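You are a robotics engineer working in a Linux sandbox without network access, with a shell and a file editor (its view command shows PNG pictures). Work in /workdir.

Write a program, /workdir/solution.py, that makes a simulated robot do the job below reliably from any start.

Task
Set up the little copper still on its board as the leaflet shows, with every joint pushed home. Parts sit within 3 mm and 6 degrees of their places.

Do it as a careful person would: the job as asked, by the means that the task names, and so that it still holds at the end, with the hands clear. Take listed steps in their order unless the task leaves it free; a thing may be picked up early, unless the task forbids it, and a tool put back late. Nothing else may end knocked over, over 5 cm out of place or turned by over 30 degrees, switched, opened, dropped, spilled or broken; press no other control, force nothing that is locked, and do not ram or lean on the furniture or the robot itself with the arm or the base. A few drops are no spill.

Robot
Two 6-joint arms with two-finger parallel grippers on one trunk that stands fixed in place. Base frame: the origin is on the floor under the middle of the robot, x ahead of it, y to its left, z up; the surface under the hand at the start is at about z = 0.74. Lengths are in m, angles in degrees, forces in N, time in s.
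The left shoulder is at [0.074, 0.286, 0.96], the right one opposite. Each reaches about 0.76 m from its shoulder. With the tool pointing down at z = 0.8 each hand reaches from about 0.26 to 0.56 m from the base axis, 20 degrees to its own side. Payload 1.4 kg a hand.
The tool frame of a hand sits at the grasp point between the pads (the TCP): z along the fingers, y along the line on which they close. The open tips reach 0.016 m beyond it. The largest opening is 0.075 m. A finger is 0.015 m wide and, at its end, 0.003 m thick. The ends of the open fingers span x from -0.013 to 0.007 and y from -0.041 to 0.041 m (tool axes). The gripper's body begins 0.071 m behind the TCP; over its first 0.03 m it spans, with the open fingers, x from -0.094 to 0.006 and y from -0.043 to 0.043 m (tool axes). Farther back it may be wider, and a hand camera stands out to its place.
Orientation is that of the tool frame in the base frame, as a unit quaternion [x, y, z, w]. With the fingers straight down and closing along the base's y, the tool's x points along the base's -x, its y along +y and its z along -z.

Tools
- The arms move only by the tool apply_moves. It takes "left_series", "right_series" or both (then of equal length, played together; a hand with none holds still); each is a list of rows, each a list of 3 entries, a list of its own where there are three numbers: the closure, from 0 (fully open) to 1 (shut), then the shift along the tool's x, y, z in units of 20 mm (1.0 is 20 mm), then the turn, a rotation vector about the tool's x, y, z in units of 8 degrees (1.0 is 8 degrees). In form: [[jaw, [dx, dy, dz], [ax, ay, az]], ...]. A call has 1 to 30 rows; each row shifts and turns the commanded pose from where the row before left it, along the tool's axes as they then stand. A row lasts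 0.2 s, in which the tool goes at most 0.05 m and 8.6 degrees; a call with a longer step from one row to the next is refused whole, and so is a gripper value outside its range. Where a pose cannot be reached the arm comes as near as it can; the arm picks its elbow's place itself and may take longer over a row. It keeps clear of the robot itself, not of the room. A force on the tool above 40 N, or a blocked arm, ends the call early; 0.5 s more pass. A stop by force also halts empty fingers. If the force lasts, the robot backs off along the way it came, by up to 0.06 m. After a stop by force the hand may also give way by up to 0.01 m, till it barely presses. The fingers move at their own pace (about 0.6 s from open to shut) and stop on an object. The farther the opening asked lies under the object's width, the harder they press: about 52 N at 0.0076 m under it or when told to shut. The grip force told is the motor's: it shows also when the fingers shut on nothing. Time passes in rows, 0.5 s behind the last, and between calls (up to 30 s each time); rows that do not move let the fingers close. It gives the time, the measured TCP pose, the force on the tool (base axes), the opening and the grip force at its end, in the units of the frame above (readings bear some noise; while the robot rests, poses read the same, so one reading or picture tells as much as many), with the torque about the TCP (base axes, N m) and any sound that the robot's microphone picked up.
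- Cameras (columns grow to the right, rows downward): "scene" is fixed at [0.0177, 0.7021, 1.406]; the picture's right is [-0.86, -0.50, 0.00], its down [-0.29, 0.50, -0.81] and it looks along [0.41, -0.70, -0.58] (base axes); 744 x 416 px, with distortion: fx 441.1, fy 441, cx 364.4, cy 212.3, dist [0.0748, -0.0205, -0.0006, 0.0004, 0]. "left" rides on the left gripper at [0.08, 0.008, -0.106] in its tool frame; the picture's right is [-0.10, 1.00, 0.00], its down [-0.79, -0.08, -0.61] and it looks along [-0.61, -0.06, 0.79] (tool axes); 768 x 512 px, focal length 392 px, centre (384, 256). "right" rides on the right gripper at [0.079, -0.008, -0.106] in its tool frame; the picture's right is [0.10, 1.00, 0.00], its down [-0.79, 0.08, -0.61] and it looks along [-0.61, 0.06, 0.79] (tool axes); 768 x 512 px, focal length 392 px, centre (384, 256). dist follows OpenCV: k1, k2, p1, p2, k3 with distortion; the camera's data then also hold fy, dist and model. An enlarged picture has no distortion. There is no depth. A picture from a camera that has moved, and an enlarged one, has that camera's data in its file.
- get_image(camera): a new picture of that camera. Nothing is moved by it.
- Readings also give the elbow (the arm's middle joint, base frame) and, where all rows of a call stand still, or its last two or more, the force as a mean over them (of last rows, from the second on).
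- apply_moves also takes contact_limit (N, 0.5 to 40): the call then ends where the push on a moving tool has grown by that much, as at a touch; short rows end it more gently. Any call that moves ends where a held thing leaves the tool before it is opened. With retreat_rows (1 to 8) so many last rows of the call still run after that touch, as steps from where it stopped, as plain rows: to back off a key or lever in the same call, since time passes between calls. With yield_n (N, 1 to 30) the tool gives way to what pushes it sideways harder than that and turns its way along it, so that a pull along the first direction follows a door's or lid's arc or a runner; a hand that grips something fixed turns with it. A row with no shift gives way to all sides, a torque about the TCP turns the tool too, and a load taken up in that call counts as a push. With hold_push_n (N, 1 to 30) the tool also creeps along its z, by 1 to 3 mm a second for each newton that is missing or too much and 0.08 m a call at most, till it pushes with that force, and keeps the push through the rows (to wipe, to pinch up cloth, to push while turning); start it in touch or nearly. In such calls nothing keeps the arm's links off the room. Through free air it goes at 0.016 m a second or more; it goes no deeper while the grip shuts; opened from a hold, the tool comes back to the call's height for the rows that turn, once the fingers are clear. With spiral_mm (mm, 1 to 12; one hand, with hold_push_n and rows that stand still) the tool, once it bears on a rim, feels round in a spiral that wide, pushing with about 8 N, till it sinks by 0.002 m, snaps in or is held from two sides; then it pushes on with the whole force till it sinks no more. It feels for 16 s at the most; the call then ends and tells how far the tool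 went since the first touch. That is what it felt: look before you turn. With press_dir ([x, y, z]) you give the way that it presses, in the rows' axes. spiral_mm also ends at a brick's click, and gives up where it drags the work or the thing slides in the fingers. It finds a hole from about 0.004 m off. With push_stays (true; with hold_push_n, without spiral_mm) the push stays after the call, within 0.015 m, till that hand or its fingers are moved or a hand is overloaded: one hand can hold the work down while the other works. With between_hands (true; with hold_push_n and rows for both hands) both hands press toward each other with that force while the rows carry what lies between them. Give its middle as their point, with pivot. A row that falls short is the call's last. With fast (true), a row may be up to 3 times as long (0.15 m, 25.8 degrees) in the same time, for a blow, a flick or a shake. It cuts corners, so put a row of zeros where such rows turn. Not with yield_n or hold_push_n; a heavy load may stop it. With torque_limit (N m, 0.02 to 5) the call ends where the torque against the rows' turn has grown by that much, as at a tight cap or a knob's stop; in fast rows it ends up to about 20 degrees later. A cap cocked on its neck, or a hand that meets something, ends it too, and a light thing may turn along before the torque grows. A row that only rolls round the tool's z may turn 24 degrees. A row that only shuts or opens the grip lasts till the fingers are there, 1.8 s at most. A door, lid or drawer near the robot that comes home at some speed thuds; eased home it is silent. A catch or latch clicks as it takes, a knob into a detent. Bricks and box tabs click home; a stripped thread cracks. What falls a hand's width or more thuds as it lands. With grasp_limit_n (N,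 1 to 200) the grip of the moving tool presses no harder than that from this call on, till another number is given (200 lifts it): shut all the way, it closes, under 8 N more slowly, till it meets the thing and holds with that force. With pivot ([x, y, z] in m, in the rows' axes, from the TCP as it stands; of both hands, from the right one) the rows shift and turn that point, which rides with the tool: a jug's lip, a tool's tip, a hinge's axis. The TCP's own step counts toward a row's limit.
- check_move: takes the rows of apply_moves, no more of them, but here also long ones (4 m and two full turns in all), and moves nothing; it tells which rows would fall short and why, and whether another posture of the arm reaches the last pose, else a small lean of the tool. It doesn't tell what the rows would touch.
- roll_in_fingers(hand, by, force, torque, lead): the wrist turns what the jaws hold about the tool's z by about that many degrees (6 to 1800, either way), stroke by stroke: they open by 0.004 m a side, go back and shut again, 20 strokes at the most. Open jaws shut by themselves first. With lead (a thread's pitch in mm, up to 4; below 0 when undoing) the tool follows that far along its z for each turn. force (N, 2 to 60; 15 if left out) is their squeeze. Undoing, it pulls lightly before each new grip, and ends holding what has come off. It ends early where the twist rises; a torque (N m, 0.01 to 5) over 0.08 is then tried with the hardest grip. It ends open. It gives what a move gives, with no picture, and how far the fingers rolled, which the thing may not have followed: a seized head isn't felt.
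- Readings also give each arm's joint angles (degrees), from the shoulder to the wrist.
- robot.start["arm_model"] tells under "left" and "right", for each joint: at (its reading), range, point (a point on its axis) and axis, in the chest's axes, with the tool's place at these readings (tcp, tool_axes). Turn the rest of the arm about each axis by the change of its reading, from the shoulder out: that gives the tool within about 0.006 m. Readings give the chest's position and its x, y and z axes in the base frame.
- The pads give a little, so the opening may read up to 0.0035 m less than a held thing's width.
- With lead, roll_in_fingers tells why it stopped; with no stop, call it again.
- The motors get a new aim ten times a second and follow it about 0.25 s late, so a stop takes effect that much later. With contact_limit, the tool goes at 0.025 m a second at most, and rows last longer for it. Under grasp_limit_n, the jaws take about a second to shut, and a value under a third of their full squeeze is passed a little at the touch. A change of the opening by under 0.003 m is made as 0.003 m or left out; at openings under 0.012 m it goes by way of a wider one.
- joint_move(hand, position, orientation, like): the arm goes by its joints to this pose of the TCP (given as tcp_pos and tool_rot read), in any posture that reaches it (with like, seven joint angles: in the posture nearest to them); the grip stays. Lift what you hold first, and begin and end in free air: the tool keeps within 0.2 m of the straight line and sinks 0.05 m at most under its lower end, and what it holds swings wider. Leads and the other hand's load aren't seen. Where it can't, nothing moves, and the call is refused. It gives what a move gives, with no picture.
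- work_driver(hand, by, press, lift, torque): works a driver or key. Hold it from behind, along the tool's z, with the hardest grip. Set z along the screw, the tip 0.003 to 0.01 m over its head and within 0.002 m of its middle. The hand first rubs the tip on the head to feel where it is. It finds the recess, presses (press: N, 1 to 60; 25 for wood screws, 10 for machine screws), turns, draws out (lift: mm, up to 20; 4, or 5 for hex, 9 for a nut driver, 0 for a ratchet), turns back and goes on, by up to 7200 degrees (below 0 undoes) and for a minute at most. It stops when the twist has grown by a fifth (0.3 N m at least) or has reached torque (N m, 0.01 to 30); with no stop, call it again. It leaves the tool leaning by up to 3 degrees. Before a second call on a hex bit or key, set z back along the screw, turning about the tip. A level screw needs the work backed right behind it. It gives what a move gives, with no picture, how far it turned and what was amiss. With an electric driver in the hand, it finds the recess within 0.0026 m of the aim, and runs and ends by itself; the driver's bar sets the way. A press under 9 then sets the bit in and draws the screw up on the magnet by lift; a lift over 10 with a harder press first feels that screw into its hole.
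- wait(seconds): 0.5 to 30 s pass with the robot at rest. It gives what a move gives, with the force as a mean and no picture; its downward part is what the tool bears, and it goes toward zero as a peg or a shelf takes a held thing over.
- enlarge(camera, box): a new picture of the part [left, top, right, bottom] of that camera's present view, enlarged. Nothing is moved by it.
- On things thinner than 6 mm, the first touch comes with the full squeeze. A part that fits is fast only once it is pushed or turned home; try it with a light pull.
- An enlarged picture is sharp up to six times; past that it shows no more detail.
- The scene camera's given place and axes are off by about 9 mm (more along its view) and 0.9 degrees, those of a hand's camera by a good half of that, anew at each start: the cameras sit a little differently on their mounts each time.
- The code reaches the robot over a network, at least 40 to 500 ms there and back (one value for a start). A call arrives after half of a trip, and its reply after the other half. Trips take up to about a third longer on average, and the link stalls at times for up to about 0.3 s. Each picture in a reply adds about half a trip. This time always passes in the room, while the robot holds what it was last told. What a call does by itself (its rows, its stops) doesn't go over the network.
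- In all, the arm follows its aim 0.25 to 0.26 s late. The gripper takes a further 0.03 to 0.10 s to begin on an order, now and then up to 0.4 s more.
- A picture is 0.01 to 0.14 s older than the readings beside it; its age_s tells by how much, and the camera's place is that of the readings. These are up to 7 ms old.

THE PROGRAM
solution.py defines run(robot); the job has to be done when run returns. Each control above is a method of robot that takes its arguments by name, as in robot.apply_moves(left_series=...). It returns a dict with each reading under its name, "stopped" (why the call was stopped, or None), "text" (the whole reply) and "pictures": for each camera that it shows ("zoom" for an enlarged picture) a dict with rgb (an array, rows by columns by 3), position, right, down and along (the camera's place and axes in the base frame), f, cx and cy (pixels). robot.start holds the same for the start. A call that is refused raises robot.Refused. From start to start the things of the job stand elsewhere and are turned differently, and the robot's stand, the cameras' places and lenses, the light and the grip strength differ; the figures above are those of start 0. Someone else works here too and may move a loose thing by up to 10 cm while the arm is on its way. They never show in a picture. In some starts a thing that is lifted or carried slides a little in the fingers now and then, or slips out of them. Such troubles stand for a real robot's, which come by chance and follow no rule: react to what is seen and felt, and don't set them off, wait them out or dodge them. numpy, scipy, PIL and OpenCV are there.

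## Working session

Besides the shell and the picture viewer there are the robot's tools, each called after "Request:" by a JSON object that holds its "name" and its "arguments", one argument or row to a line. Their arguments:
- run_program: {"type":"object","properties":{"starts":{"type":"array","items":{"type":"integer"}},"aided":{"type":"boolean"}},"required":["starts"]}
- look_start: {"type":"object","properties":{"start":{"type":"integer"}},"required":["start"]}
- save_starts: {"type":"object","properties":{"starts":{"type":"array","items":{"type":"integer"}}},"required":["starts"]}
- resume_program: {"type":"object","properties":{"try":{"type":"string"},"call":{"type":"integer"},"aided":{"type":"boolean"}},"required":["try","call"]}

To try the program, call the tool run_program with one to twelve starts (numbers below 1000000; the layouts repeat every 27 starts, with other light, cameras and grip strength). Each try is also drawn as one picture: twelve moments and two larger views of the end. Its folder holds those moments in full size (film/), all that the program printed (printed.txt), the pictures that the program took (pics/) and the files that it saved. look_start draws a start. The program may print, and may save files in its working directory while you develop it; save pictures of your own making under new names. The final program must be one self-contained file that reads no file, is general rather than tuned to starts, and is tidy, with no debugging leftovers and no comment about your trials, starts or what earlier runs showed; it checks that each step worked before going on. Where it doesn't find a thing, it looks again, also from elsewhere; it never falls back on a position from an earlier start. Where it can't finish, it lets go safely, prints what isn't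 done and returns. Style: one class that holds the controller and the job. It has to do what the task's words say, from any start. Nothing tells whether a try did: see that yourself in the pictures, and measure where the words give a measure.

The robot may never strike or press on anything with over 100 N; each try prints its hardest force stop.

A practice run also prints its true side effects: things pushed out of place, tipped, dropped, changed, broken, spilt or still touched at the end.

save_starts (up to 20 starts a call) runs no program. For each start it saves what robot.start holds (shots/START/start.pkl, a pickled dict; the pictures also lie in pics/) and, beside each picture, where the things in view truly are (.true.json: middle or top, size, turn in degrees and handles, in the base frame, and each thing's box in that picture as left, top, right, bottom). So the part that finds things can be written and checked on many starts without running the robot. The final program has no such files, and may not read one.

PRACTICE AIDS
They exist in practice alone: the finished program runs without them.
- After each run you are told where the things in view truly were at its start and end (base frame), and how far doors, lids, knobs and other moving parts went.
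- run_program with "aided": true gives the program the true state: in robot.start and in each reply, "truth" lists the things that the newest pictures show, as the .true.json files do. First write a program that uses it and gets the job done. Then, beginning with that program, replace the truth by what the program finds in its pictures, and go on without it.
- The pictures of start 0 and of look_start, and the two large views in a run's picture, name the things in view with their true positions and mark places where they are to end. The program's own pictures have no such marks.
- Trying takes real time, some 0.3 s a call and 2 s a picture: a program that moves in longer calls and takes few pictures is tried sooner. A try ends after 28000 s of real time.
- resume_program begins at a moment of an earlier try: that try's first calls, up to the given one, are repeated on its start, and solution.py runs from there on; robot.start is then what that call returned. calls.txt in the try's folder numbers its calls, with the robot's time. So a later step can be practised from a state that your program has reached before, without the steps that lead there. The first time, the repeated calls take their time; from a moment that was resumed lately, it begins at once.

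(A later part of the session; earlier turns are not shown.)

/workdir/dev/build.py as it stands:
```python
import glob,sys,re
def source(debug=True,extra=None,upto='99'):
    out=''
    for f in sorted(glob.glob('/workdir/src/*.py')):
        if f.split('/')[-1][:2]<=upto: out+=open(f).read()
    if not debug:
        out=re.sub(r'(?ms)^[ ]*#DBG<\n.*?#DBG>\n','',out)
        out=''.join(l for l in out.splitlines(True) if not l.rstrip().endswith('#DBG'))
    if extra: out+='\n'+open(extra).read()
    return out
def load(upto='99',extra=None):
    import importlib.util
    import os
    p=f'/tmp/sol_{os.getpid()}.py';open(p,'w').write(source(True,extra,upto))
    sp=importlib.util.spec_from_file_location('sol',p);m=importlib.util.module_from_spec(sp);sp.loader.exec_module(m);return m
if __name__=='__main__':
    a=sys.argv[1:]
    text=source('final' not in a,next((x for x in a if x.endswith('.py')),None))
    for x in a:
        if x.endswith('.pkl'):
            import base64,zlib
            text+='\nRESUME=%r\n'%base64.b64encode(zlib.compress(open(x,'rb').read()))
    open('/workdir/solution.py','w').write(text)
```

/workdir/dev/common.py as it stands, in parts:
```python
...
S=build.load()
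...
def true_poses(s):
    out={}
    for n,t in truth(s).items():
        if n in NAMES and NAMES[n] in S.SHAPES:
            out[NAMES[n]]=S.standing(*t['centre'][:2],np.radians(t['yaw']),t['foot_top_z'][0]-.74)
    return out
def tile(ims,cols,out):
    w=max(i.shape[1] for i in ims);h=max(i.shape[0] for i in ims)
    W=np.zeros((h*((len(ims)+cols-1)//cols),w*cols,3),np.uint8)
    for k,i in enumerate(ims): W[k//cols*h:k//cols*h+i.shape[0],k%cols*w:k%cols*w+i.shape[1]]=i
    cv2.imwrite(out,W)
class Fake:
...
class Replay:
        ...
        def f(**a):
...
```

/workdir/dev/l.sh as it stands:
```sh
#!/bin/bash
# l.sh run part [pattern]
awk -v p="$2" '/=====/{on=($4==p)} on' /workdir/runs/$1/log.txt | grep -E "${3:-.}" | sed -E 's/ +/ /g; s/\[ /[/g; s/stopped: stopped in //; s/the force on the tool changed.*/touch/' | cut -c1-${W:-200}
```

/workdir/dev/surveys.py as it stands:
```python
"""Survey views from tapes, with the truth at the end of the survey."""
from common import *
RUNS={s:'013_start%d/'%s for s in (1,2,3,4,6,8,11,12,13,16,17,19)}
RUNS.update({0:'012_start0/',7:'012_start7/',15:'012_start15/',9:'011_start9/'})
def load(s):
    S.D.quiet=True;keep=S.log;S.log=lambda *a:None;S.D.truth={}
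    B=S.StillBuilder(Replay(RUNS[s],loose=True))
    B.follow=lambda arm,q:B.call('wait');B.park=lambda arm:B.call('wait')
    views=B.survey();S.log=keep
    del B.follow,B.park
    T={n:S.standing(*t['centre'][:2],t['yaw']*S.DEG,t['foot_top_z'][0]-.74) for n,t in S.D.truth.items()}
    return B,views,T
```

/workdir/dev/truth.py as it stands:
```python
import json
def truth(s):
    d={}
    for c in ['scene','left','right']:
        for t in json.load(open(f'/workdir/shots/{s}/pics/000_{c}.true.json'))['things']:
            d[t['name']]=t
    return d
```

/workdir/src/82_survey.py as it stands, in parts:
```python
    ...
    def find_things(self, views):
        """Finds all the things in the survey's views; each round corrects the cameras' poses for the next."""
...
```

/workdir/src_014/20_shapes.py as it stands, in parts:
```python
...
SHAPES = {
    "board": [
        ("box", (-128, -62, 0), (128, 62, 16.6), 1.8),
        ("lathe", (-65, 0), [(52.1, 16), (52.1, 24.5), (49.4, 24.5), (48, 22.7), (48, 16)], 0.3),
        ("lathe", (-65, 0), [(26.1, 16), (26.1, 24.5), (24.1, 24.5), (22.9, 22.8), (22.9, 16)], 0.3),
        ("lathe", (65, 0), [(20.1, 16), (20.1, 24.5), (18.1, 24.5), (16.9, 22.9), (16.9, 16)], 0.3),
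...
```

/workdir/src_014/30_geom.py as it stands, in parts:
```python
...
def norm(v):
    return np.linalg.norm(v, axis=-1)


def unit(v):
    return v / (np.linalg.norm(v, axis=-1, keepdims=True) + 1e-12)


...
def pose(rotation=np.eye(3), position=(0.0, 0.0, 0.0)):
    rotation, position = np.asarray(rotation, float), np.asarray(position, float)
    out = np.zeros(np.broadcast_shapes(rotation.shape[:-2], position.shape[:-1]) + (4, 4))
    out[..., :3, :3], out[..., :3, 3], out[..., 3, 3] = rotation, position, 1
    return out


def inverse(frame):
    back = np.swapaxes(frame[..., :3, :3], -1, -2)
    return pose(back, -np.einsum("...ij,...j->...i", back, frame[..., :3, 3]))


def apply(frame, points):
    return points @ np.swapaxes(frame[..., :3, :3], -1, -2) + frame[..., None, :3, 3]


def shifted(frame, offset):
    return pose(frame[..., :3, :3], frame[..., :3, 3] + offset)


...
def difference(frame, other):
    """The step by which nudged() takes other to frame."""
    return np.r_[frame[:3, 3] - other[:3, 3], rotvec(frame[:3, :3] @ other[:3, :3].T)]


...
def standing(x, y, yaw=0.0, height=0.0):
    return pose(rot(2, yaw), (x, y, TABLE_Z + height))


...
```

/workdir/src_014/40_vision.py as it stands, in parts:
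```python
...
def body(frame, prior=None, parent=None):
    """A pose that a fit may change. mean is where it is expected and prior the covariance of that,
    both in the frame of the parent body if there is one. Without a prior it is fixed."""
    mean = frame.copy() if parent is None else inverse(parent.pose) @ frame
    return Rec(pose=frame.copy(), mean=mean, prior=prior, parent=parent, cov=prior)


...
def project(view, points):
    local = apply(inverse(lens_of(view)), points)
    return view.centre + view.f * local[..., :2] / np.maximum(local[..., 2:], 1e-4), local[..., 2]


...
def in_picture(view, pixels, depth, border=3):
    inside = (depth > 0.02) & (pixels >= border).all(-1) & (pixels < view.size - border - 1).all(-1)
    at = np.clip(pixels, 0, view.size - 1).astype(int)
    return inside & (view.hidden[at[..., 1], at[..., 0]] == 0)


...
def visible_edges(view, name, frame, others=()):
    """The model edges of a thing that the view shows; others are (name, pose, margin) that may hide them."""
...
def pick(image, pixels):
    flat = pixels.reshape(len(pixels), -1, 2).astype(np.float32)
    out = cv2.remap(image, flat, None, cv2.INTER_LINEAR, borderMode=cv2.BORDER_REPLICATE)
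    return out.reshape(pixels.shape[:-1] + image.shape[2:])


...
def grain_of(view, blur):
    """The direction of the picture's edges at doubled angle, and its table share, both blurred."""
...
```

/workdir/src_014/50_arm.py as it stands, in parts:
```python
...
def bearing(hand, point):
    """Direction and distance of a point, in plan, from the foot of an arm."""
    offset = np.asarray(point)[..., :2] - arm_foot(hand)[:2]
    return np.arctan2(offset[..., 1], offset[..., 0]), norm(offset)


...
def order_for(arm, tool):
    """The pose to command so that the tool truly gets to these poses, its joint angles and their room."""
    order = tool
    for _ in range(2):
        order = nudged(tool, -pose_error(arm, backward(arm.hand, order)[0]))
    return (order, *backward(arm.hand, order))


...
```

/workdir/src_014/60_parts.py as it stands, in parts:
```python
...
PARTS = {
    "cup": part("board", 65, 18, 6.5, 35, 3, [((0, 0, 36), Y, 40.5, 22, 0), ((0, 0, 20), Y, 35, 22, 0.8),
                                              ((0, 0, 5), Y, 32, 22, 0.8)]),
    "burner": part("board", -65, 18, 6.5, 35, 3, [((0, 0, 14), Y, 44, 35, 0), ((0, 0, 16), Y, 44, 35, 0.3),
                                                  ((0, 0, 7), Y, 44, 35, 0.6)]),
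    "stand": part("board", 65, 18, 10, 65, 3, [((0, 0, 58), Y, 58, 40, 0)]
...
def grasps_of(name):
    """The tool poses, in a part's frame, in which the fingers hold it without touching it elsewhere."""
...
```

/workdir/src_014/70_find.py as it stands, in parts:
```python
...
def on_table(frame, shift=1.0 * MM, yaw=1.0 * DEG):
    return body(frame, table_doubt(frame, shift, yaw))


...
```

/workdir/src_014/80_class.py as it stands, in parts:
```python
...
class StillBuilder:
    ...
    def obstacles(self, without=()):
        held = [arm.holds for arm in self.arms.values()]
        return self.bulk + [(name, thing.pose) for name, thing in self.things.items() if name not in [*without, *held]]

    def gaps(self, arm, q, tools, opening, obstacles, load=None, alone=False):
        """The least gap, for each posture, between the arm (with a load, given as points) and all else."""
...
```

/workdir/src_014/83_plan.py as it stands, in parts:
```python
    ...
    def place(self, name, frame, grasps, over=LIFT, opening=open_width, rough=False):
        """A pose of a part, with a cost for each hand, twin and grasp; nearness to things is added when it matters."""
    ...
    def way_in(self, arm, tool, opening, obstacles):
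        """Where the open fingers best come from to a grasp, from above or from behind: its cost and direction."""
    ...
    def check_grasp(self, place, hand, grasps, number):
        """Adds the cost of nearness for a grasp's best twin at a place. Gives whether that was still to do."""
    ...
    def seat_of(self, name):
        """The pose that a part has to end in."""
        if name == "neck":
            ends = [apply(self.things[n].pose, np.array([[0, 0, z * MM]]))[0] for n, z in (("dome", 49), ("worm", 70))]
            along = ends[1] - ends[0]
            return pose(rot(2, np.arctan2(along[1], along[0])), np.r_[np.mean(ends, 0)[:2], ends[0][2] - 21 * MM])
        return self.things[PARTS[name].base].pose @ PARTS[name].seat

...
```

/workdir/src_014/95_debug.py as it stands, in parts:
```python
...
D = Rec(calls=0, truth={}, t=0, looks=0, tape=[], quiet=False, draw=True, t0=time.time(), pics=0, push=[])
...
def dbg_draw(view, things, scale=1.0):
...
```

```bash
cd /workdir && cat > dev/t_why.py <<'E'
from common import *
import __main__
S.D.quiet=True
def state(run,part):
    B=S.StillBuilder(Fake(0));vars(B).update(pickle.load(open(f'/workdir/runs/{run}/state_{part}.pkl','rb'))[0]);return B
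def why(B,name,frame=None,over=None,opening=None):
    G=S.grasps_of(name);frame=B.things[name].pose if frame is None else frame
    P=B.place(name,frame,G,over or S.LIFT,opening or S.open_width)
    for h,arm in enumerate(B.arms.values()):
        ok=np.argwhere(np.isfinite(P.costs[h]));print(arm.hand,'reachable',len(ok))
        rows=[]
        for t,g in sorted(ok.tolist(),key=lambda i:P.costs[h,i[0],i[1]]+G[i[1]].cost)[:400]:
            tool=P.frames[t]@G[g].frame;obs=B.obstacles([name])
            up=S.shifted(tool,np.outer((0,.5,1),P.over*S.UP));_,q,room=S.order_for(arm,up)
            gap=B.gaps(arm,q,up,G[g].width,obs,alone=True)
            w=B.way_in(arm,tool,P.opening(G[g].width),obs+[(name,P.frames[t])])[0]
            rows.append((min(gap.min()*1000,room.min()/S.DEG),'c%.1f'%P.costs[h,t,g],'tilt %.0f'%(np.arccos(-tool[2,2])/S.DEG),'mid',G[g].middle*1000,'gap',gap*1000,'room',room/S.DEG,'in',round(w,1),'q',q[0]/S.DEG//1))
        for r in sorted(rows,key=lambda r:-r[0])[:4]: print('   ',*r[1:])
if __name__=='__main__':
    B=state(sys.argv[1],sys.argv[2]);n=sys.argv[2];print(B.things[n].pose[:3,3],[(m,b.pose[:2,3]) for m,b in B.things.items() if 0<S.norm(b.pose[:2,3]-B.things[n].pose[:2,3])<.2],[(m,f[:2,3]) for m,f in B.bulk])
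    why(B,n);why(B,n,B.seat_of(n),S.PARTS[n].over,S.release_width)
E
python3 dev/t_why.py 014_start2 burner; python3 dev/t_why.py 014_start12 burner
```

```text
[0.18 0.38 0.74] [('furnace', array([0.25, 0.21]))] [('leaflet', array([0.7, 0. ])), ('bottles', array([ 0.74, -0.66]))]
left reachable 182
    c0.0 tilt 45 mid [ 0.  0. 16.] gap [-3.24 11.11 25.34] room [26.3  23.77 21.07] in inf q [-33.  52. 109.  61.  91.   0.]
    c0.0 tilt 45 mid [ 0.  0. 16.] gap [-3.24 13.54 27.07] room [26.73 24.19 21.47] in inf q [-28.  52. 110.  61.  94.  -3.]
    c0.0 tilt 45 mid [ 0.  0. 16.] gap [-3.24 14.26 29.01] room [27.81 25.23 22.47] in inf q [-23.  51. 111.  60.  98.  -7.]
    c0.0 tilt 45 mid [ 0.  0. 16.] gap [-3.24 14.26 30.  ] room [29.54 26.89 24.07] in inf q [-18.  50. 113.  58. 101. -10.]
right reachable 0
left reachable 4470
    c0.1 tilt 0 mid [ 0.  0. 14.] gap [ 0.5 18.  30. ] room [13.15 12.59 11.85] in 0.6 q [ 55.  63.  53.  61.  89. -59.]
    c0.1 tilt 0 mid [ 0.  0. 14.] gap [ 0.5 18.  30. ] room [11.73 11.1  10.28] in 0.6 q [ 54.  65.  48.  63.  89. -49.]
    c0.2 tilt 0 mid [ 0.  0. 14.] gap [ 0.5 18.  30. ] room [12.95 12.38 11.64] in 0.6 q [46. 63. 52. 62. 89. 62.]
    c0.2 tilt 0 mid [ 0.  0. 14.] gap [ 0.5 18.  30. ] room [11.53 10.89 10.05] in 0.6 q [46. 65. 48. 64. 89. 53.]
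right reachable 5608
    c0.0 tilt 0 mid [ 0.  0. 14.] gap [ 0.5 18.  30. ] room [24.56 24.21 23.77] in 0.6 q [37. 45. 87. 46. 91. -1.]
    c0.0 tilt 0 mid [ 0.  0. 14.] gap [ 0.5 18.  30. ] room [24.63 24.29 23.85] in 0.6 q [36. 45. 87. 46. 91.  8.]
    c0.0 tilt 0 mid [ 0.  0. 14.] gap [ 0.5 18.  30. ] room [24.62 24.27 23.83] in 0.6 q [ 38.  45.  87.  46.  91. -10.]
    c0.0 tilt 0 mid [ 0.  0. 14.] gap [ 0.5 18.  30. ] room [24.85 24.51 24.07] in 0.6 q [35. 45. 88. 45. 91. 17.]
[0.75 0.38 0.74] [('boiler', array([0.58, 0.29]))] [('leaflet', array([0.78, 0.08])), ('bottles', array([ 0.82, -0.57]))]
left reachable 0
right reachable 0
left reachable 2327
    c0.0 tilt 20 mid [ 0.  0. 14.] gap [ 1.5  18.98 30.  ] room [14.23 13.7  13.02] in 0.4 q [40. 61. 56. 45. 90. -1.]
    c0.0 tilt 20 mid [ 0.  0. 14.] gap [ 1.5  18.98 30.  ] room [14.17 13.63 12.94] in 0.4 q [ 40.  62.  56.  45.  87. -10.]
    c0.0 tilt 20 mid [ 0.  0. 14.] gap [ 1.5  18.98 30.  ] room [14.01 13.47 12.77] in 0.4 q [41. 62. 55. 46. 94.  9.]
    c0.0 tilt 20 mid [ 0.  0. 14.] gap [ 1.5  18.98 30.  ] room [13.81 13.26 12.55] in 0.4 q [ 40.  62.  55.  46.  83. -20.]
right reachable 4802
    c0.0 tilt 0 mid [ 0.  0. 14.] gap [ 0.5 18.  30. ] room [13.09 12.51 11.76] in 0.6 q [ 35.  63.  53.  61.  91. -16.]
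    c0.0 tilt 0 mid [ 0.  0. 14.] gap [ 0.5 18.  30. ] room [12.73 12.14 11.37] in 0.6 q [34. 63. 51. 61. 91. -7.]
    c0.0 tilt 0 mid [ 0.  0. 14.] gap [ 0.5 18.  30. ] room [12.64 12.05 11.27] in 0.6 q [33. 63. 51. 62. 91.  3.]
    c0.0 tilt 0 mid [ 0.  0. 14.] gap [ 0.5 18.  30. ] room [12.82 12.23 11.46] in 0.6 q [32. 63. 52. 61. 91. 12.]
```

```bash
cd /workdir && cat > /tmp/t2.py <<'E'
import sys;sys.path.insert(0,'/workdir/dev')
from common import *
rows=[]
for s in range(20):
    T=true_poses(s)
    if os.path.exists('/workdir/dev/T%d.pkl'%s): T=pickle.load(open('/workdir/dev/T%d.pkl'%s,'rb'))
    for n,M in T.items():
        if n in S.PARTS or n=='board':
            d=min(S.bearing(h,M[:3,3])[1] for h in S.SIDE);rows.append((d,s,n,M[:2,3]))
rows.sort(key=lambda r:r[0])
np.set_printoptions(precision=3)
for r in rows[:10]+rows[-16:]: print('%.3f'%r[0],*r[1:])
print(len(rows),[s for s in range(20) if not os.path.exists('/workdir/dev/T%d.pkl'%s)])
print(sorted((r[3][0],r[1],r[2]) for r in rows)[:6])
E
python3 /tmp/t2.py
```

```text
0.150 14 sieve [0.201 0.35 ]
0.156 2 burner [0.192 0.384]
0.157 8 worm [ 0.188 -0.391]
0.167 14 dome [0.211 0.229]
0.178 5 thermometer [ 0.205 -0.197]
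0.178 5 stand [ 0.238 -0.297]
0.181 2 thermometer [ 0.206 -0.407]
0.186 7 sieve [0.217 0.4  ]
0.195 8 stand [ 0.231 -0.207]
0.197 14 worm [ 0.193 -0.446]
0.582 18 tub [0.581 0.04 ]
0.587 8 tub [ 0.643 -0.366]
0.590 13 cup [ 0.65  -0.312]
0.591 6 sieve [0.61  0.517]
0.591 15 tub [ 0.607 -0.075]
0.594 3 dome [0.586 0.025]
0.599 6 stand [0.613 0.069]
0.607 12 stand [ 0.664 -0.237]
0.616 11 worm [ 0.613 -0.571]
0.628 0 worm [ 0.682 -0.386]
0.630 19 tub [ 0.69  -0.324]
0.631 10 stand [ 0.61  -0.609]
0.631 3 worm [ 0.667 -0.473]
0.685 12 burner [0.74  0.385]
0.690 16 stand [0.684 0.006]
0.719 6 thermometer [ 0.741 -0.068]
240 [5, 10, 14, 18]
[(np.float64(0.172), 17, 'thermometer'), (np.float64(0.188), 8, 'worm'), (np.float64(0.192), 2, 'burner'), (np.float64(0.193), 14, 'worm'), (np.float64(0.194), 7, 'thermometer'), (np.float64(0.201), 2, 'worm')]
```

View /workdir/shots/2/pics/000_scene.png

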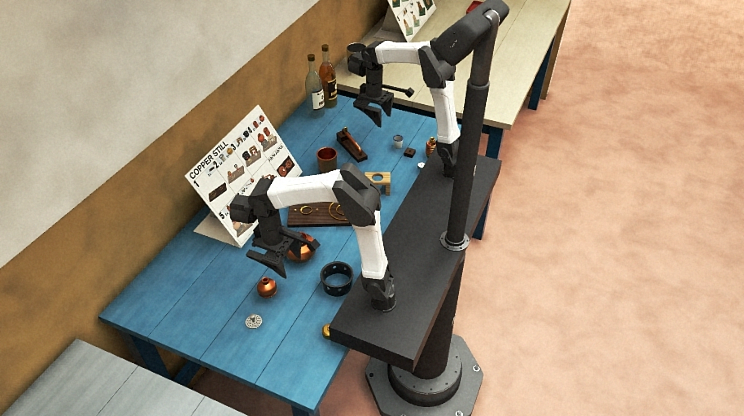

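```bash
cd /workdir && cat > dev/t_reach.py <<'E'
from common import *
S.D.quiet=True
B=S.StillBuilder(Fake(0));B.bulk=[]
def cost(name,x,y,yaw=0):
    B.things={};h=0
    if name=='thermometer': B.things['block']=S.on_table(S.standing(x,y,.5));h=.005
    if name=='neck': B.things['pipe holder']=S.on_table(S.standing(x,y,yaw));h=.006
    B.things[name]=S.on_table(S.standing(x,y,yaw,h));G=S.grasps_of(name)
    P=B.place(name,B.things[name].pose,G);own=np.array([g.cost for g in G])
    for _ in range(3000):
        hand,k=np.unravel_index((P.least+own).argmin(),P.least.shape)
        if not B.check_grasp(P,hand,G,k): break
    c=(P.least+own).min();return c
for name in sys.argv[1:] or S.PARTS:
  for yaw in ((0,45,90,135) if name=='stand' else (0,45,90,135,180,225,270,315) if name=='neck' else (0,)):
    print('%-6s %3d'%(name[:6],yaw),'far',' '.join('%4.1f'%cost(name,.06+d,.3,yaw*S.DEG) for d in (.62,.64,.66,.68,.70,.72,.74)),
      '| near',' '.join('%4.1f'%cost(name,x,y,yaw*S.DEG) for y in (.38,.2,0.) for x in (.16,.18,.2)),flush=True)
E
time python3 dev/t_reach.py
```

```text
cup      0 far  0.2  0.2  0.2  0.3  0.7  1.8  inf | near  1.1  0.5  0.2  1.4  0.7  0.2  1.5  0.6  0.5
burner   0 far  0.7  0.8  0.8  0.9  2.5  inf  inf | near  inf  inf  1.4  inf  inf  1.6  inf  inf  1.8
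stand    0 far  0.2  0.2  0.2  0.3  0.3  1.0  1.2 | near  0.9  0.8  0.1  1.0  0.8  0.1  1.2  1.0  0.3
stand   45 far  0.7  0.9  1.4  2.4  4.5  4.5  4.6 | near  0.7  0.8  0.8  inf  1.5  1.0  inf  2.0  1.3
stand   90 far  1.7  1.9  4.8  4.6  4.4  4.4  4.4 | near  1.0  1.0  1.0  inf  inf  1.9  inf  inf  2.0
stand  135 far  0.7  0.9  1.4  2.4  4.5  4.5  4.6 | near  inf  1.5  1.0  inf  1.3  0.8  inf  2.0  1.3
furnac   0 far  0.3  0.4  0.4  0.6  1.6  inf  inf | near  inf  0.9  0.4  inf  0.8  0.2  inf  0.7  0.2
tub      0 far  0.5  0.6  inf  inf  inf  inf  inf | near  inf  inf  0.7  inf  inf  0.5  inf  inf  0.5
boiler   0 far  0.8  0.9  1.0  1.0  1.0  1.1  1.3 | near  inf  1.4  0.9  inf  inf  0.6  inf  inf  0.8
worm     0 far  0.7  0.7  0.8  0.8  0.8  0.8  1.2 | near  1.4  1.3  0.7  3.1  1.9  0.6  2.7  1.6  0.7
sieve    0 far  0.2  0.2  0.2  0.5  1.1  3.5  inf | near  inf  1.5  0.4  inf  1.4  0.4  inf  1.6  0.5
dome     0 far  0.8  0.8  0.9  1.1  1.7  1.8  2.4 | near  6.5  1.7  0.6  7.0  1.4  0.7  inf  1.5  0.8
neck     0 far  0.2  0.2  0.2  0.4  0.4  1.0  inf | near 10.8  0.5  0.1 13.3  0.6  0.1  inf  1.0  0.3
neck    45 far  0.7  0.9  1.4  1.6  2.2  2.8  3.3 | near 13.4  1.7  0.2  inf  1.8  0.5  inf  2.4  0.5
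neck    90 far  1.4  1.7  2.1  2.1  2.6  2.9  3.4 | near 12.2  2.5  0.9  inf  2.7  1.4 12.3  2.8  1.2
neck   135 far  0.7  0.8  0.9  1.1  1.5  1.8  2.4 | near  inf  4.0  0.5  inf  3.6  0.3  inf  3.8  0.7
neck   180 far  0.2  0.2  0.2  0.3  0.3  1.0  inf | near  inf  0.8  0.1  inf  0.8  0.1  inf  1.1  0.3
neck   225 far  0.7  0.8  0.9  1.1  1.5  1.8  2.4 | near  9.2  2.3  0.3  inf  4.0  0.5  inf  3.8  0.7
neck   270 far  1.4  1.7  2.1  2.1  2.6  2.9  3.4 | near  inf  2.6  1.4 11.9  2.5  1.2 12.3  2.8  1.2
neck   315 far  0.7  0.9  1.4  1.6  2.2  2.8  3.3 | near  inf  1.8  0.4  inf  1.8  0.2  inf  2.4  0.5
thermo   0 far  2.6  2.7  2.8  3.0  3.1  4.9  inf | near  inf  2.2  1.8  inf  2.3  2.0  inf  2.4  2.1
real	0m58.948s
user	0m58.782s
sys	0m0.344s
```

```bash
cd /workdir && cat > /tmp/t3.py <<'E'
import sys;sys.path.insert(0,'/workdir/dev')
from surveys import *
S.SHAPES['platform']=[("box",(-182,-402,111),(182,402,163),1.0)]
for s in map(int,sys.argv[1:]):
    B,views,T=load(s);S.D.draw=False;S.log=lambda *a:None
    B.find_things(views)
    A=T['board']@S.inverse(B.things['board'].pose)
    P=S.inverse(A)@S.standing(0,0)
    print(s,'gauge at board',S.difference(T['board'],B.things['board'].pose)[[0,1,5]]*(1000,1000,57.3),'at platform edge',(S.apply(P,np.array([[.182,.3,0],[.182,-.3,0]]))[:,:2]-[[.182,.3],[.182,-.3]]).ravel()*1000,flush=True)
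    pickle.dump(({k:v for k,v in vars(B).items() if k!='robot'},[(v.carrier.pose,v.carrier.mean,v.carrier.prior) for v in views],T),open('/tmp/sv%d.pkl'%s,'wb'))
    if s==2:
        pl={'platform':S.body(P)}
        ims=[S.dbg_draw(v,pl,.6) for v in views if len(S.visible_edges(v,'platform',P).index)>3];print(len(ims))
        if ims: tile(ims,3,'/tmp/plat.jpg')
E
(python3 /tmp/t3.py 2 1 3 4 6 8 11 12 > /tmp/a.txt &  python3 /tmp/t3.py 13 16 17 19 0 7 15 9 > /tmp/b.txt; wait); cat /tmp/a.txt /tmp/b.txt
```

```text
2 gauge at board [ 0.71  0.68 -0.28] at platform edge [-2.37 -1.88  0.53 -1.88]
9
1 gauge at board [0.59 2.99 0.75] at platform edge [ 5.56 -0.94 -2.27 -0.89]
3 gauge at board [2.41 3.86 1.13] at platform edge [ 5.02  1.49 -6.85  1.61]
4 gauge at board [9.08 4.04 1.84] at platform edge [  3.81   3.31 -15.49   3.62]
6 gauge at board [ 2.1  -1.1  -0.32] at platform edge [-2.87 -0.09  0.46 -0.08]
8 gauge at board [-2.87  1.38  0.04] at platform edge [ 3.05 -1.27  2.62 -1.27]
11 gauge at board [3.97 2.   0.17] at platform edge [-2.98 -1.48 -4.74 -1.47]
12 gauge at board [-3.49  2.7   1.25] at platform edge [11.19  4.55 -1.9   4.69]
13 gauge at board [ 3.52  0.24 -0.83] at platform edge [-7.81 -3.6   0.92 -3.54]
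16 gauge at board [-0.15 -0.29  0.74] at platform edge [ 4.49  4.05 -3.26  4.1 ]
17 gauge at board [-1.75  1.21  1.35] at platform edge [ 8.98  5.5  -5.13  5.66]
19 gauge at board [-7.59  4.98 -0.03] at platform edge [ 7.36 -5.11  7.73 -5.11]
0 gauge at board [ 2.21 -1.26  0.04] at platform edge [-1.97  1.43 -2.39  1.43]
7 gauge at board [-0.18  1.   -1.64] at platform edge [-9.48 -5.78  7.69 -5.53]
15 gauge at board [-2.92 -0.64 -0.46] at platform edge [ 0.77 -1.71  5.57 -1.69]
9 gauge at board [-5.49 -1.34 -0.63] at platform edge [ 2.46 -1.88  9.09 -1.84]
```

View /tmp/plat.jpg

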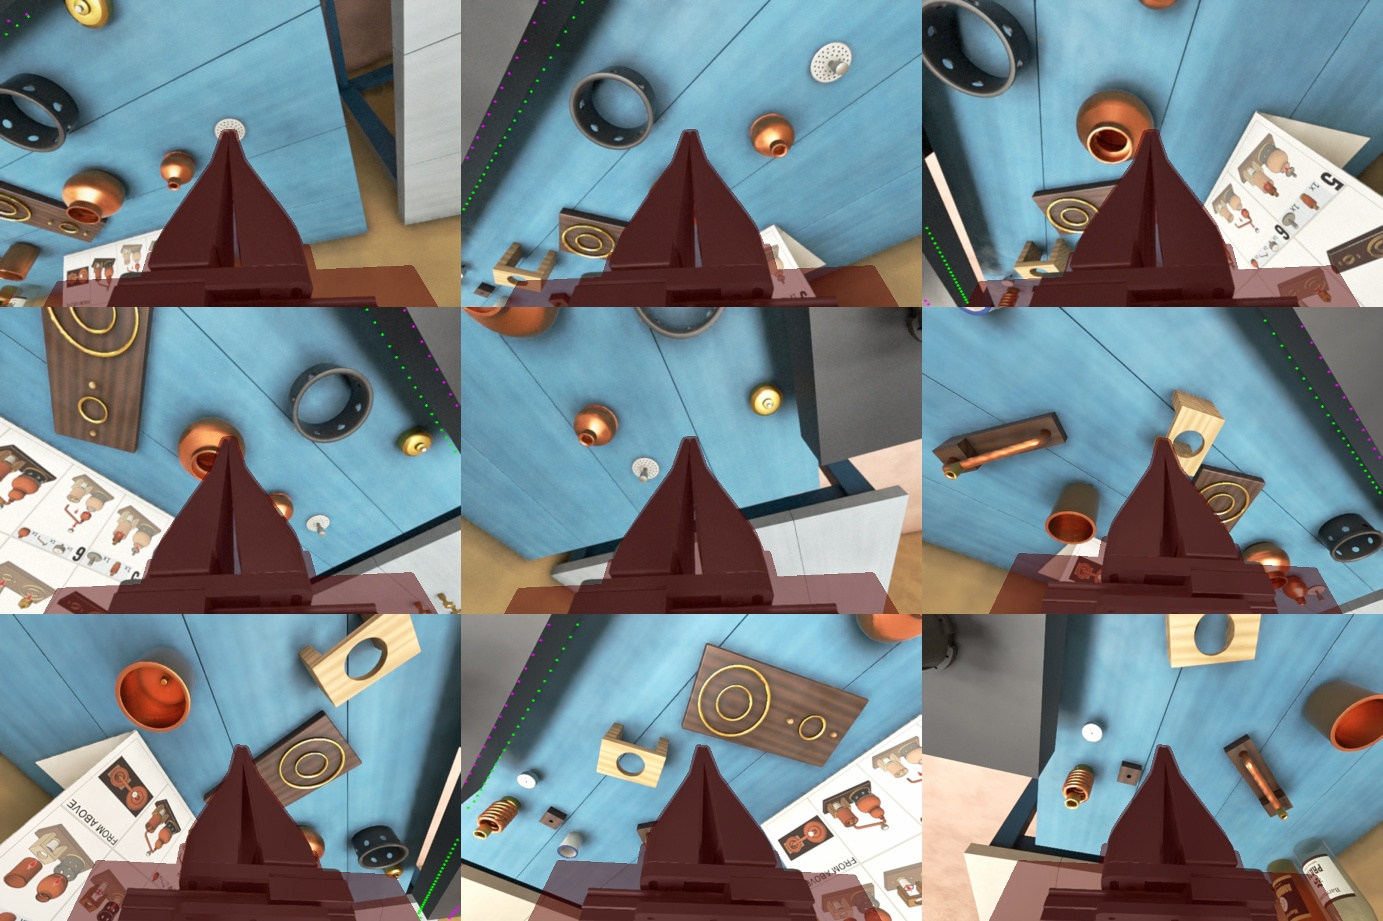

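```bash
cd /workdir && cat > /tmp/t4.py <<'E'
import sys;sys.path.insert(0,'/workdir/dev')
from surveys import *
xs=np.arange(174,196,1.);zs=np.arange(90,175,1.);ys=np.arange(390,420,1.)
for s in map(int,sys.argv[1:]):
    B,views,T=load(s);st,car,T=pickle.load(open('/tmp/sv%d.pkl'%s,'rb'));A=T['board']@S.inverse(st['things']['board'].pose)
    tot=np.zeros((len(xs),len(zs)));cnt=tot+1e-9;ty=np.zeros((len(ys),len(zs)));cy=ty+1e-9
    for v,c in zip(views,car):
        v.carrier.pose=A@c[0];g=S.grain_of(v,1)
        def score(P,d):
            px,dep=S.project(v,P);p2,_=S.project(v,P+d*1e-3);t=S.unit(p2-px);nx,ny=t[...,1],-t[...,0]
            ok=S.in_picture(v,px,dep);sh=px.shape
            h=S.pick(g,px.reshape(-1,sh[-2],2)).reshape(sh[:-1]+(3,))
            return ((h[...,0]*(nx*nx-ny*ny)+h[...,1]*2*nx*ny)*ok).sum(-1),ok.sum(-1)
        P=np.stack(np.meshgrid(xs,zs+740,np.arange(-390,391,5.),indexing='ij'),-1)[...,[0,2,1]]*1e-3
        a,b=score(P,np.array([0,1,0]));tot+=a;cnt+=b
        for sg in (1,-1):
            P=np.stack(np.meshgrid(ys*sg,zs+740,np.arange(-50,180,4.),indexing='ij'),-1)[...,[2,0,1]]*1e-3
            a,b=score(P,np.array([1,0,0]));ty+=a;cy+=b
    for name,M,u in (('x',tot/cnt,xs),('y',ty/cy,ys)):
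        for lo,hi in ((0,45),(45,85)):
            i,j=np.unravel_index(M[:,lo:hi].argmax(),M[:,lo:hi].shape);print(s,name,u[i],'z',zs[lo+j],'%.2f'%M[i,lo+j],end=' | ')
    print(flush=True)
E
(python3 /tmp/t4.py 2 1 3 4 6 8 > /tmp/a.txt &  python3 /tmp/t4.py 13 16 17 19 0 7 > /tmp/b.txt; wait); cat /tmp/a.txt /tmp/b.txt
```

```text
2 x 195.0 z 90.0 0.32 | 2 x 183.0 z 170.0 0.53 | 2 y 419.0 z 133.0 0.31 | 2 y 394.0 z 164.0 0.42 | 
1 x 186.0 z 134.0 0.34 | 1 x 187.0 z 135.0 0.33 | 1 y 416.0 z 134.0 0.35 | 1 y 391.0 z 159.0 0.44 | 
3 x 184.0 z 133.0 0.46 | 3 x 191.0 z 138.0 0.42 | 3 y 419.0 z 134.0 0.67 | 3 y 393.0 z 162.0 0.89 | 
4 x 174.0 z 90.0 0.39 | 4 x 193.0 z 140.0 0.42 | 4 y 419.0 z 134.0 0.51 | 4 y 391.0 z 165.0 0.84 | 
6 x 187.0 z 134.0 0.38 | 6 x 188.0 z 135.0 0.42 | 6 y 418.0 z 134.0 0.39 | 6 y 390.0 z 163.0 0.46 | 
8 x 184.0 z 133.0 0.36 | 8 x 182.0 z 172.0 0.37 | 8 y 419.0 z 134.0 0.51 | 8 y 394.0 z 161.0 0.70 | 
13 x 184.0 z 134.0 0.31 | 13 x 188.0 z 137.0 0.37 | 13 y 419.0 z 133.0 0.42 | 13 y 391.0 z 162.0 0.48 | 
16 x 184.0 z 134.0 0.34 | 16 x 177.0 z 156.0 0.45 | 16 y 419.0 z 134.0 0.48 | 16 y 390.0 z 165.0 0.74 | 
17 x 186.0 z 134.0 0.30 | 17 x 186.0 z 135.0 0.31 | 17 y 419.0 z 134.0 0.30 | 17 y 390.0 z 170.0 0.78 | 
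19 x 184.0 z 134.0 0.44 | 19 x 186.0 z 136.0 0.49 | 19 y 419.0 z 134.0 0.46 | 19 y 390.0 z 164.0 0.46 | 
0 x 185.0 z 134.0 0.42 | 0 x 186.0 z 136.0 0.44 | 0 y 419.0 z 134.0 0.51 | 0 y 390.0 z 166.0 0.83 | 
7 x 195.0 z 90.0 0.27 | 7 x 174.0 z 146.0 0.42 | 7 y 419.0 z 132.0 0.35 | 7 y 391.0 z 162.0 0.43 | 
```

```bash
cd /workdir && sed -i 's/^xs=.*/xs=np.arange(160,215,1.);zs=np.arange(90,185,1.);ys=np.arange(370,430,1.)/; s/^    for name,M,u in.*/    np.savez("\/tmp\/pl%d.npz"%s,x=tot\/cnt,y=ty\/cy);continue\n&/' /tmp/t4.py && (python3 /tmp/t4.py 2 1 3 4 6 8 > /tmp/a.txt &  python3 /tmp/t4.py 13 16 17 19 0 7 > /tmp/b.txt; wait); python3 - <<'E'
import numpy as np,glob,cv2
F=[np.load(f) for f in glob.glob('/tmp/pl*.npz')]
ims=[]
for k,u0 in (('x',160),('y',370)):
    M=np.mean([f[k] for f in F],0);im=cv2.resize(np.uint8(np.clip(M.T[::-1]/M.max(),0,1)*255),None,fx=6,fy=6,interpolation=0);ims.append(im)
    for _ in range(4):
        i,j=np.unravel_index(M.argmax(),M.shape);print(k,u0+i,90+j,'%.2f'%M[i,j]);M[max(i-8,0):i+9,max(j-8,0):j+9]=0
cv2.imwrite('/tmp/pl.png',np.hstack(ims))
E
```

```text
x 163 118 0.53
x 167 129 0.32
x 198 90 0.31
x 186 135 0.31
y 388 167 0.44
y 377 179 0.43
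y 397 158 0.43
y 429 124 0.42
```

View /tmp/pl.png

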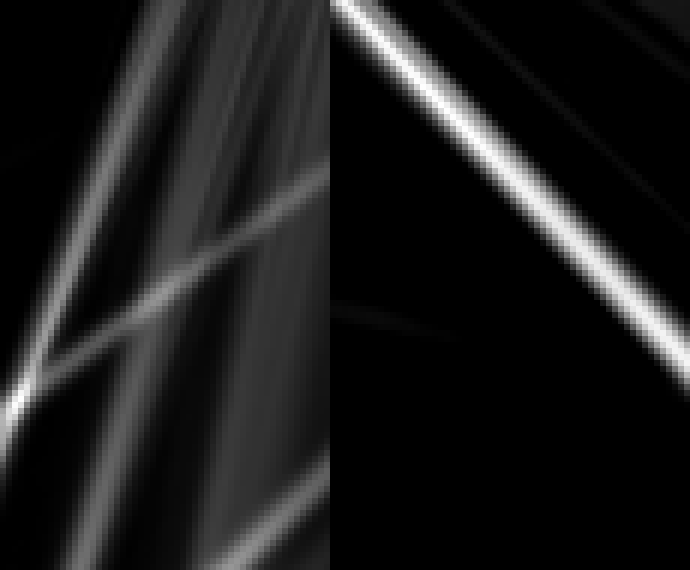

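```bash
cd /workdir && sed -i 's/^xs=.*/xs=np.arange(150,190,.5);zs=np.arange(50,130,.5);ys=np.arange(415,455,1.)/' /tmp/t4.py && (python3 /tmp/t4.py 2 1 3 4 6 8 > /tmp/a.txt &  python3 /tmp/t4.py 13 16 17 19 0 7 > /tmp/b.txt; wait); python3 - <<'E'
import numpy as np,glob,cv2
F=[np.load(f) for f in glob.glob('/tmp/pl*.npz')]
M=np.mean([f['x'] for f in F],0)
for _ in range(3):
    i,j=np.unravel_index(M.argmax(),M.shape);print('x',150+i/2,50+j/2,'%.2f'%M[i,j]);M[max(i-26,0):i+27,max(j-36,0):j+37]=0
for f in F:
    M=f['x'];out=[]
    for lo,hi in ((0,80),(100,160)):
        i,j=np.unravel_index(M[:40,lo:hi].argmax(),M[:40,lo:hi].shape);out+=[150+i/2,50+(j+lo)/2]
    print(out,415+f['y'][:,138].argmax())
E
```

```text
x 162.0 54.5 0.59
x 162.5 117.5 0.54
x 189.5 81.0 0.31
[np.float64(163.5), np.float64(55.0), np.float64(163.0), np.float64(117.0)] 434
[np.float64(159.5), np.float64(52.5), np.float64(159.0), np.float64(115.5)] 432
[np.float64(164.0), np.float64(57.0), np.float64(165.0), np.float64(120.5)] 436
[np.float64(163.0), np.float64(54.5), np.float64(162.5), np.float64(116.5)] 436
[np.float64(162.0), np.float64(54.5), np.float64(161.5), np.float64(117.0)] 435
[np.float64(160.0), np.float64(54.0), np.float64(159.5), np.float64(117.0)] 435
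[np.float64(163.5), np.float64(55.5), np.float64(163.5), np.float64(118.5)] 434
[np.float64(161.5), np.float64(52.5), np.float64(161.0), np.float64(115.0)] 430
[np.float64(161.5), np.float64(53.5), np.float64(162.0), np.float64(117.0)] 434
[np.float64(162.5), np.float64(55.5), np.float64(162.5), np.float64(118.0)] 434
[np.float64(163.0), np.float64(56.0), np.float64(163.0), np.float64(118.5)] 432
[np.float64(161.5), np.float64(54.0), np.float64(162.0), np.float64(117.0)] 434
```

```bash
cd /workdir && W=230 dev/l.sh 014_start17 burner "plan|gripped|TROUBLE|call|REFOUND|look" | head -12;  W=230 dev/l.sh 014_start17 dome "plan|gripped|TROUBLE|call|REFOUND|look" | head -12; W=200 dev/l.sh 014_start7 furnace "plan|gripped|TROUBLE|grip change" | head -30
```

```text
[107 172s] ===== burner (resume at call 107)
[107 172s] plan burner right seat cost 1.16 legs 1 its 555 grasp [0. 0. 14.] w 44 tilt 0 q [54. 40. 100. 38. 89. -6.] -> [30. 63. 53. 63. 90. 2.] goal [0.46 -0.07 0.76] lean 0
[111 188s] look 9 ['right'] boar:1014/0.91 burn:619/0.69 cup:31/0.57
[114 191s] look 10 ['right'] boar:660/0.91 burn:708/0.69
[117 196s] gripped burner width 42.8 of 44.0 [-0.16 -0.5 0.21 -1.45 -6.82 -0.63]
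[119 198s] look 11 ['right'] boar:1051/0.90 burn:633/0.73 cup:140/0.63
[119 198s] plan burner right seat cost 0.92 legs 1 its 10 grasp [0. 0. 14.] w 44 tilt 1 q [55. 36. 99. 44. 90. -6.] -> [30. 61. 56. 61. 90. 2.] goal [0.46 -0.07 0.76] lean 0
[120 201s] call apply_moves {} row 8 (right hand): the held thing left the tool; the commanded pose is now the measured one | 
[120 201s] TROUBLE advance the burner slipped out of the right hand
[123 204s] look 12 ['right'] boar:2011/0.86 boil:317/0.75 dome:228/0.69 siev:257/0.68 cup:326/0.67
[126 208s] look 13 ['right'] boar:1550/0.90 boil:97/0.80 dome:159/0.74 siev:192/0.60 cup:249/0.63
[129 212s] look 14 ['right'] boar:1466/0.90 boil:360/0.59 furn:445/0.76 dome:437/0.80 siev:147/0.69 cup:315/0.78 tub:568/0.71
[664 923s] ===== dome (resume at call 664)
[664 923s] plan dome left seat cost 1.17 legs 1 its 140 grasp [0. 0. 24.] w 60 tilt 35 q [10. 22. 139. -17. 91. 2.] -> [42. 39. 74. 31. 90. 1.] goal [0.46 -0.07 0.87] lean 0
[668 937s] look 90 ['left'] boar:410/0.80 stan:511/0.88 boil:48/0.90 dome:1112/0.85 cup:274/0.73 tub:219/0.93
[673 942s] look 91 ['left'] boar:344/0.80 stan:364/0.79 boil:27/1.00 dome:1137/0.90 cup:265/0.76 tub:121/0.88
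[679 951s] gripped dome width 58.8 of 60.0 [0.19 -0.14 -0.19 -2.11 2.93 1.56]
[681 953s] look 92 ['left'] boar:404/0.85 stan:513/0.87 boil:44/1.00 dome:1005/0.87 cup:317/0.82 tub:232/0.80
[681 953s] plan dome left seat cost 1.11 legs 1 its 7 grasp [0. 0. 24.] w 60 tilt 35 q [10. 14. 137. -7. 91. 2.] -> [42. 40. 72. 32. 91. 1.] goal [0.46 -0.07 0.87] lean 0
[682 956s] call apply_moves {} row 7 (left hand): the held thing left the tool; the commanded pose is now the measured one | heard: thud
[682 956s] TROUBLE advance the dome slipped out of the left hand
[685 959s] look 93 ['left'] boar:586/0.75 pipe:105/0.94 stan:116/0.86 boil:58/0.89 furn:175/0.61 neck:32/0.80
[689 964s] look 94 ['left'] boar:425/0.84 bloc:27/0.60 pipe:251/0.86 furn:43/0.67 ther:86/0.76 neck:67/0.73
[692 969s] look 95 ['left'] boar:949/0.87 stan:621/0.79 worm:347/0.72 furn:158/0.63 cup:72/0.96 tub:955/0.50
[237 342s] plan furnace right seat cost 0.45 legs 1 its 245 grasp [0. 47.5 47. ] w 7 tilt 20 q [24. 41. 91. 26. 89. -1.] -> [54. 33. 100. 25. 89. -2.] goal [0.35 0.02 0.76] lean 0
[253 373s] gripped furnace width 7.5 of 7.0 [-1.01 -0.32 -0.79 -1.5 -0.34 -4.59]
[255 375s] grip change [-0.62 -0.18 0.53] [0.8 0.67 0.14] sd [0.46 0.34 0.68] [0.54 0.34 2.47] TRUE(255) furnace rel [98.24 162.18] z [0. 70.] tilt 8 yaw 79.0 est [94.87 178.49] lean 28.2
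[255 375s] plan furnace right seat cost 0.77 legs 1 its 7 grasp [0. 47.5 47. ] w 7 tilt 19 q [24. 38. 88. 33. 89. -1.] -> [58. 48. 73. 65. 96. -38.] goal [0.35 0.02 0.76] lean 0
[266 392s] grip change [1.22 5.57 -3.56] [-4.58 1.16 1.35] sd [0.14 0.19 0.2 ] [0.7 0.25 2.36] TRUE(266) furnace rel [-44.01 -1.84] z [44. 145.] tilt 27 yaw 151.0 est [-43.6 0.55] lean 26.3
[266 392s] TROUBLE advance the furnace has slid in the fingers
[268 398s] plan furnace right seat cost 0.04 legs 1 its 1 grasp [0. 47.5 47. ] w 7 tilt 12 q [60. 47. 58. 79. 100. -18.] -> [54. 35. 89. 39. 92. 8.] goal [0.35 0.02 0.76] lean 0
[278 413s] grip change [0.8 1.71 -3.18] [-1.57 -0.04 0.66] sd [0.19 0.18 0.23] [0.86 0.17 2.34] TRUE(278) furnace rel [-67.74 -5.93] z [67. 144.] tilt 11 yaw 101.0 est [-72.45 4.93] lean 5.6
[278 413s] TROUBLE advance the furnace has slid in the fingers
[279 416s] plan furnace right seat cost 0.33 legs 1 its 4 grasp [0. 47.5 47. ] w 7 tilt 16 q [51. 28. 88. 50. 81. -24.] -> [51. 23. 107. 30. 82. -24.] goal [0.35 0.02 0.76] lean 0
[289 426s] grip change [1.32 -0.23 -1.09] [-0.13 0.27 0.46] sd [0.14 0.14 0.2 ] [0.84 0.11 2.26] TRUE(289) furnace rel [-51.45 -8.52] z [76. 152.] tilt 12 yaw 132.0 est [-62.65 -0.32] lean 0.4
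[298 435s] grip change [2.04 0.51 -1.94] [0.18 1.75 -0.11] sd [0.13 0.16 0.19] [0.73 0.11 2.39] TRUE(298) furnace rel [-51.45 -8.52] z [28. 104.] tilt 12 yaw 131.0 est [-59.52 -1.88] lean 2.9
[298 435s] TROUBLE advance the furnace has slid in the fingers
[299 438s] plan furnace right seat cost 0.22 legs 1 its 2 grasp [0. 47.5 47. ] w 7 tilt 17 q [53. 33. 82. 49. 99. 46.] -> [54. 42. 76. 51. 101. 47.] goal [0.35 0.02 0.76] lean 0
[310 450s] grip change [-1.37 0.02 1.03] [-1.32 -0.28 0.47] sd [0.19 0.19 0.24] [0.84 0.14 2.35] TRUE(310) furnace rel [-68.21 -11.99] z [75. 154.] tilt 11 yaw 61.0 est [-65.73 12.63] lean 5.1
[310 450s] TROUBLE advance the furnace has slid in the fingers
[311 453s] plan furnace right seat cost 0.46 legs 1 its 3 grasp [0. 47.5 47. ] w 7 tilt 21 q [42. 26. 88. 60. 69. -62.] -> [43. 25. 102. 45. 71. -72.] goal [0.35 0.02 0.76] lean 0
[322 467s] grip change [-1.11 0.13 1.26] [-0.02 0.2 0. ] sd [0.3 0.18 0.31] [0.68 0.19 2.41] TRUE(322) furnace rel [-41.45 3.4 ] z [75. 157.] tilt 15 yaw 173.0 est [-79.42 -9.65] lean 4.7
[322 467s] TROUBLE advance the furnace has slid in the fingers
[322 467s] plan furnace right seat cost 1.04 legs 1 its 4 grasp [0. 47.5 47. ] w 7 tilt 16 q [55. 24. 88. 49. 91. 20.] -> [55. 47. 62. 66. 104. 78.] goal [0.35 0.02 0.76] lean 0
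[333 482s] grip change [-0.87 -0.6 1.14] [1.53 -0.12 -0.38] sd [0.25 0.24 0.28] [0.66 0.21 2.42] TRUE(333) furnace rel [-85.75 -29.59] z [84. 169.] tilt 15 yaw 32.0 est [-64.64 5.33] lean 1.4
[333 482s] TROUBLE advance the furnace has slid in the fingers
[333 482s] plan furnace right seat cost 0.83 legs 1 its 2 grasp [0. 47.5 47. ] w 7 tilt 15 q [55. 22. 90. 52. 92. 8.] -> [57. 30. 91. 45. 97. 30.] goal [0.35 0.02 0.76] lean 0
[334 487s] TROUBLE advance the furnace slipped out of the right hand
[385 584s] TROUBLE advance the furnace is nowhere to be seen
[434 672s] TROUBLE advance the furnace is nowhere to be seen
[483 758s] TROUBLE advance the furnace is nowhere to be seen
[534 841s] TROUBLE advance the furnace is nowhere to be seen
[582 925s] TROUBLE advance the furnace is nowhere to be seen
[606 968s] plan furnace right table cost 12.62 legs 2 its 173 grasp [0. 45.5 6. ] w 3 tilt 43 q [-21. 75. 46. 52. 46. 78.] -> [12. 64. 71. 59. 30. 105.] goal [0.5 -0.05 0.79] lean 85
```

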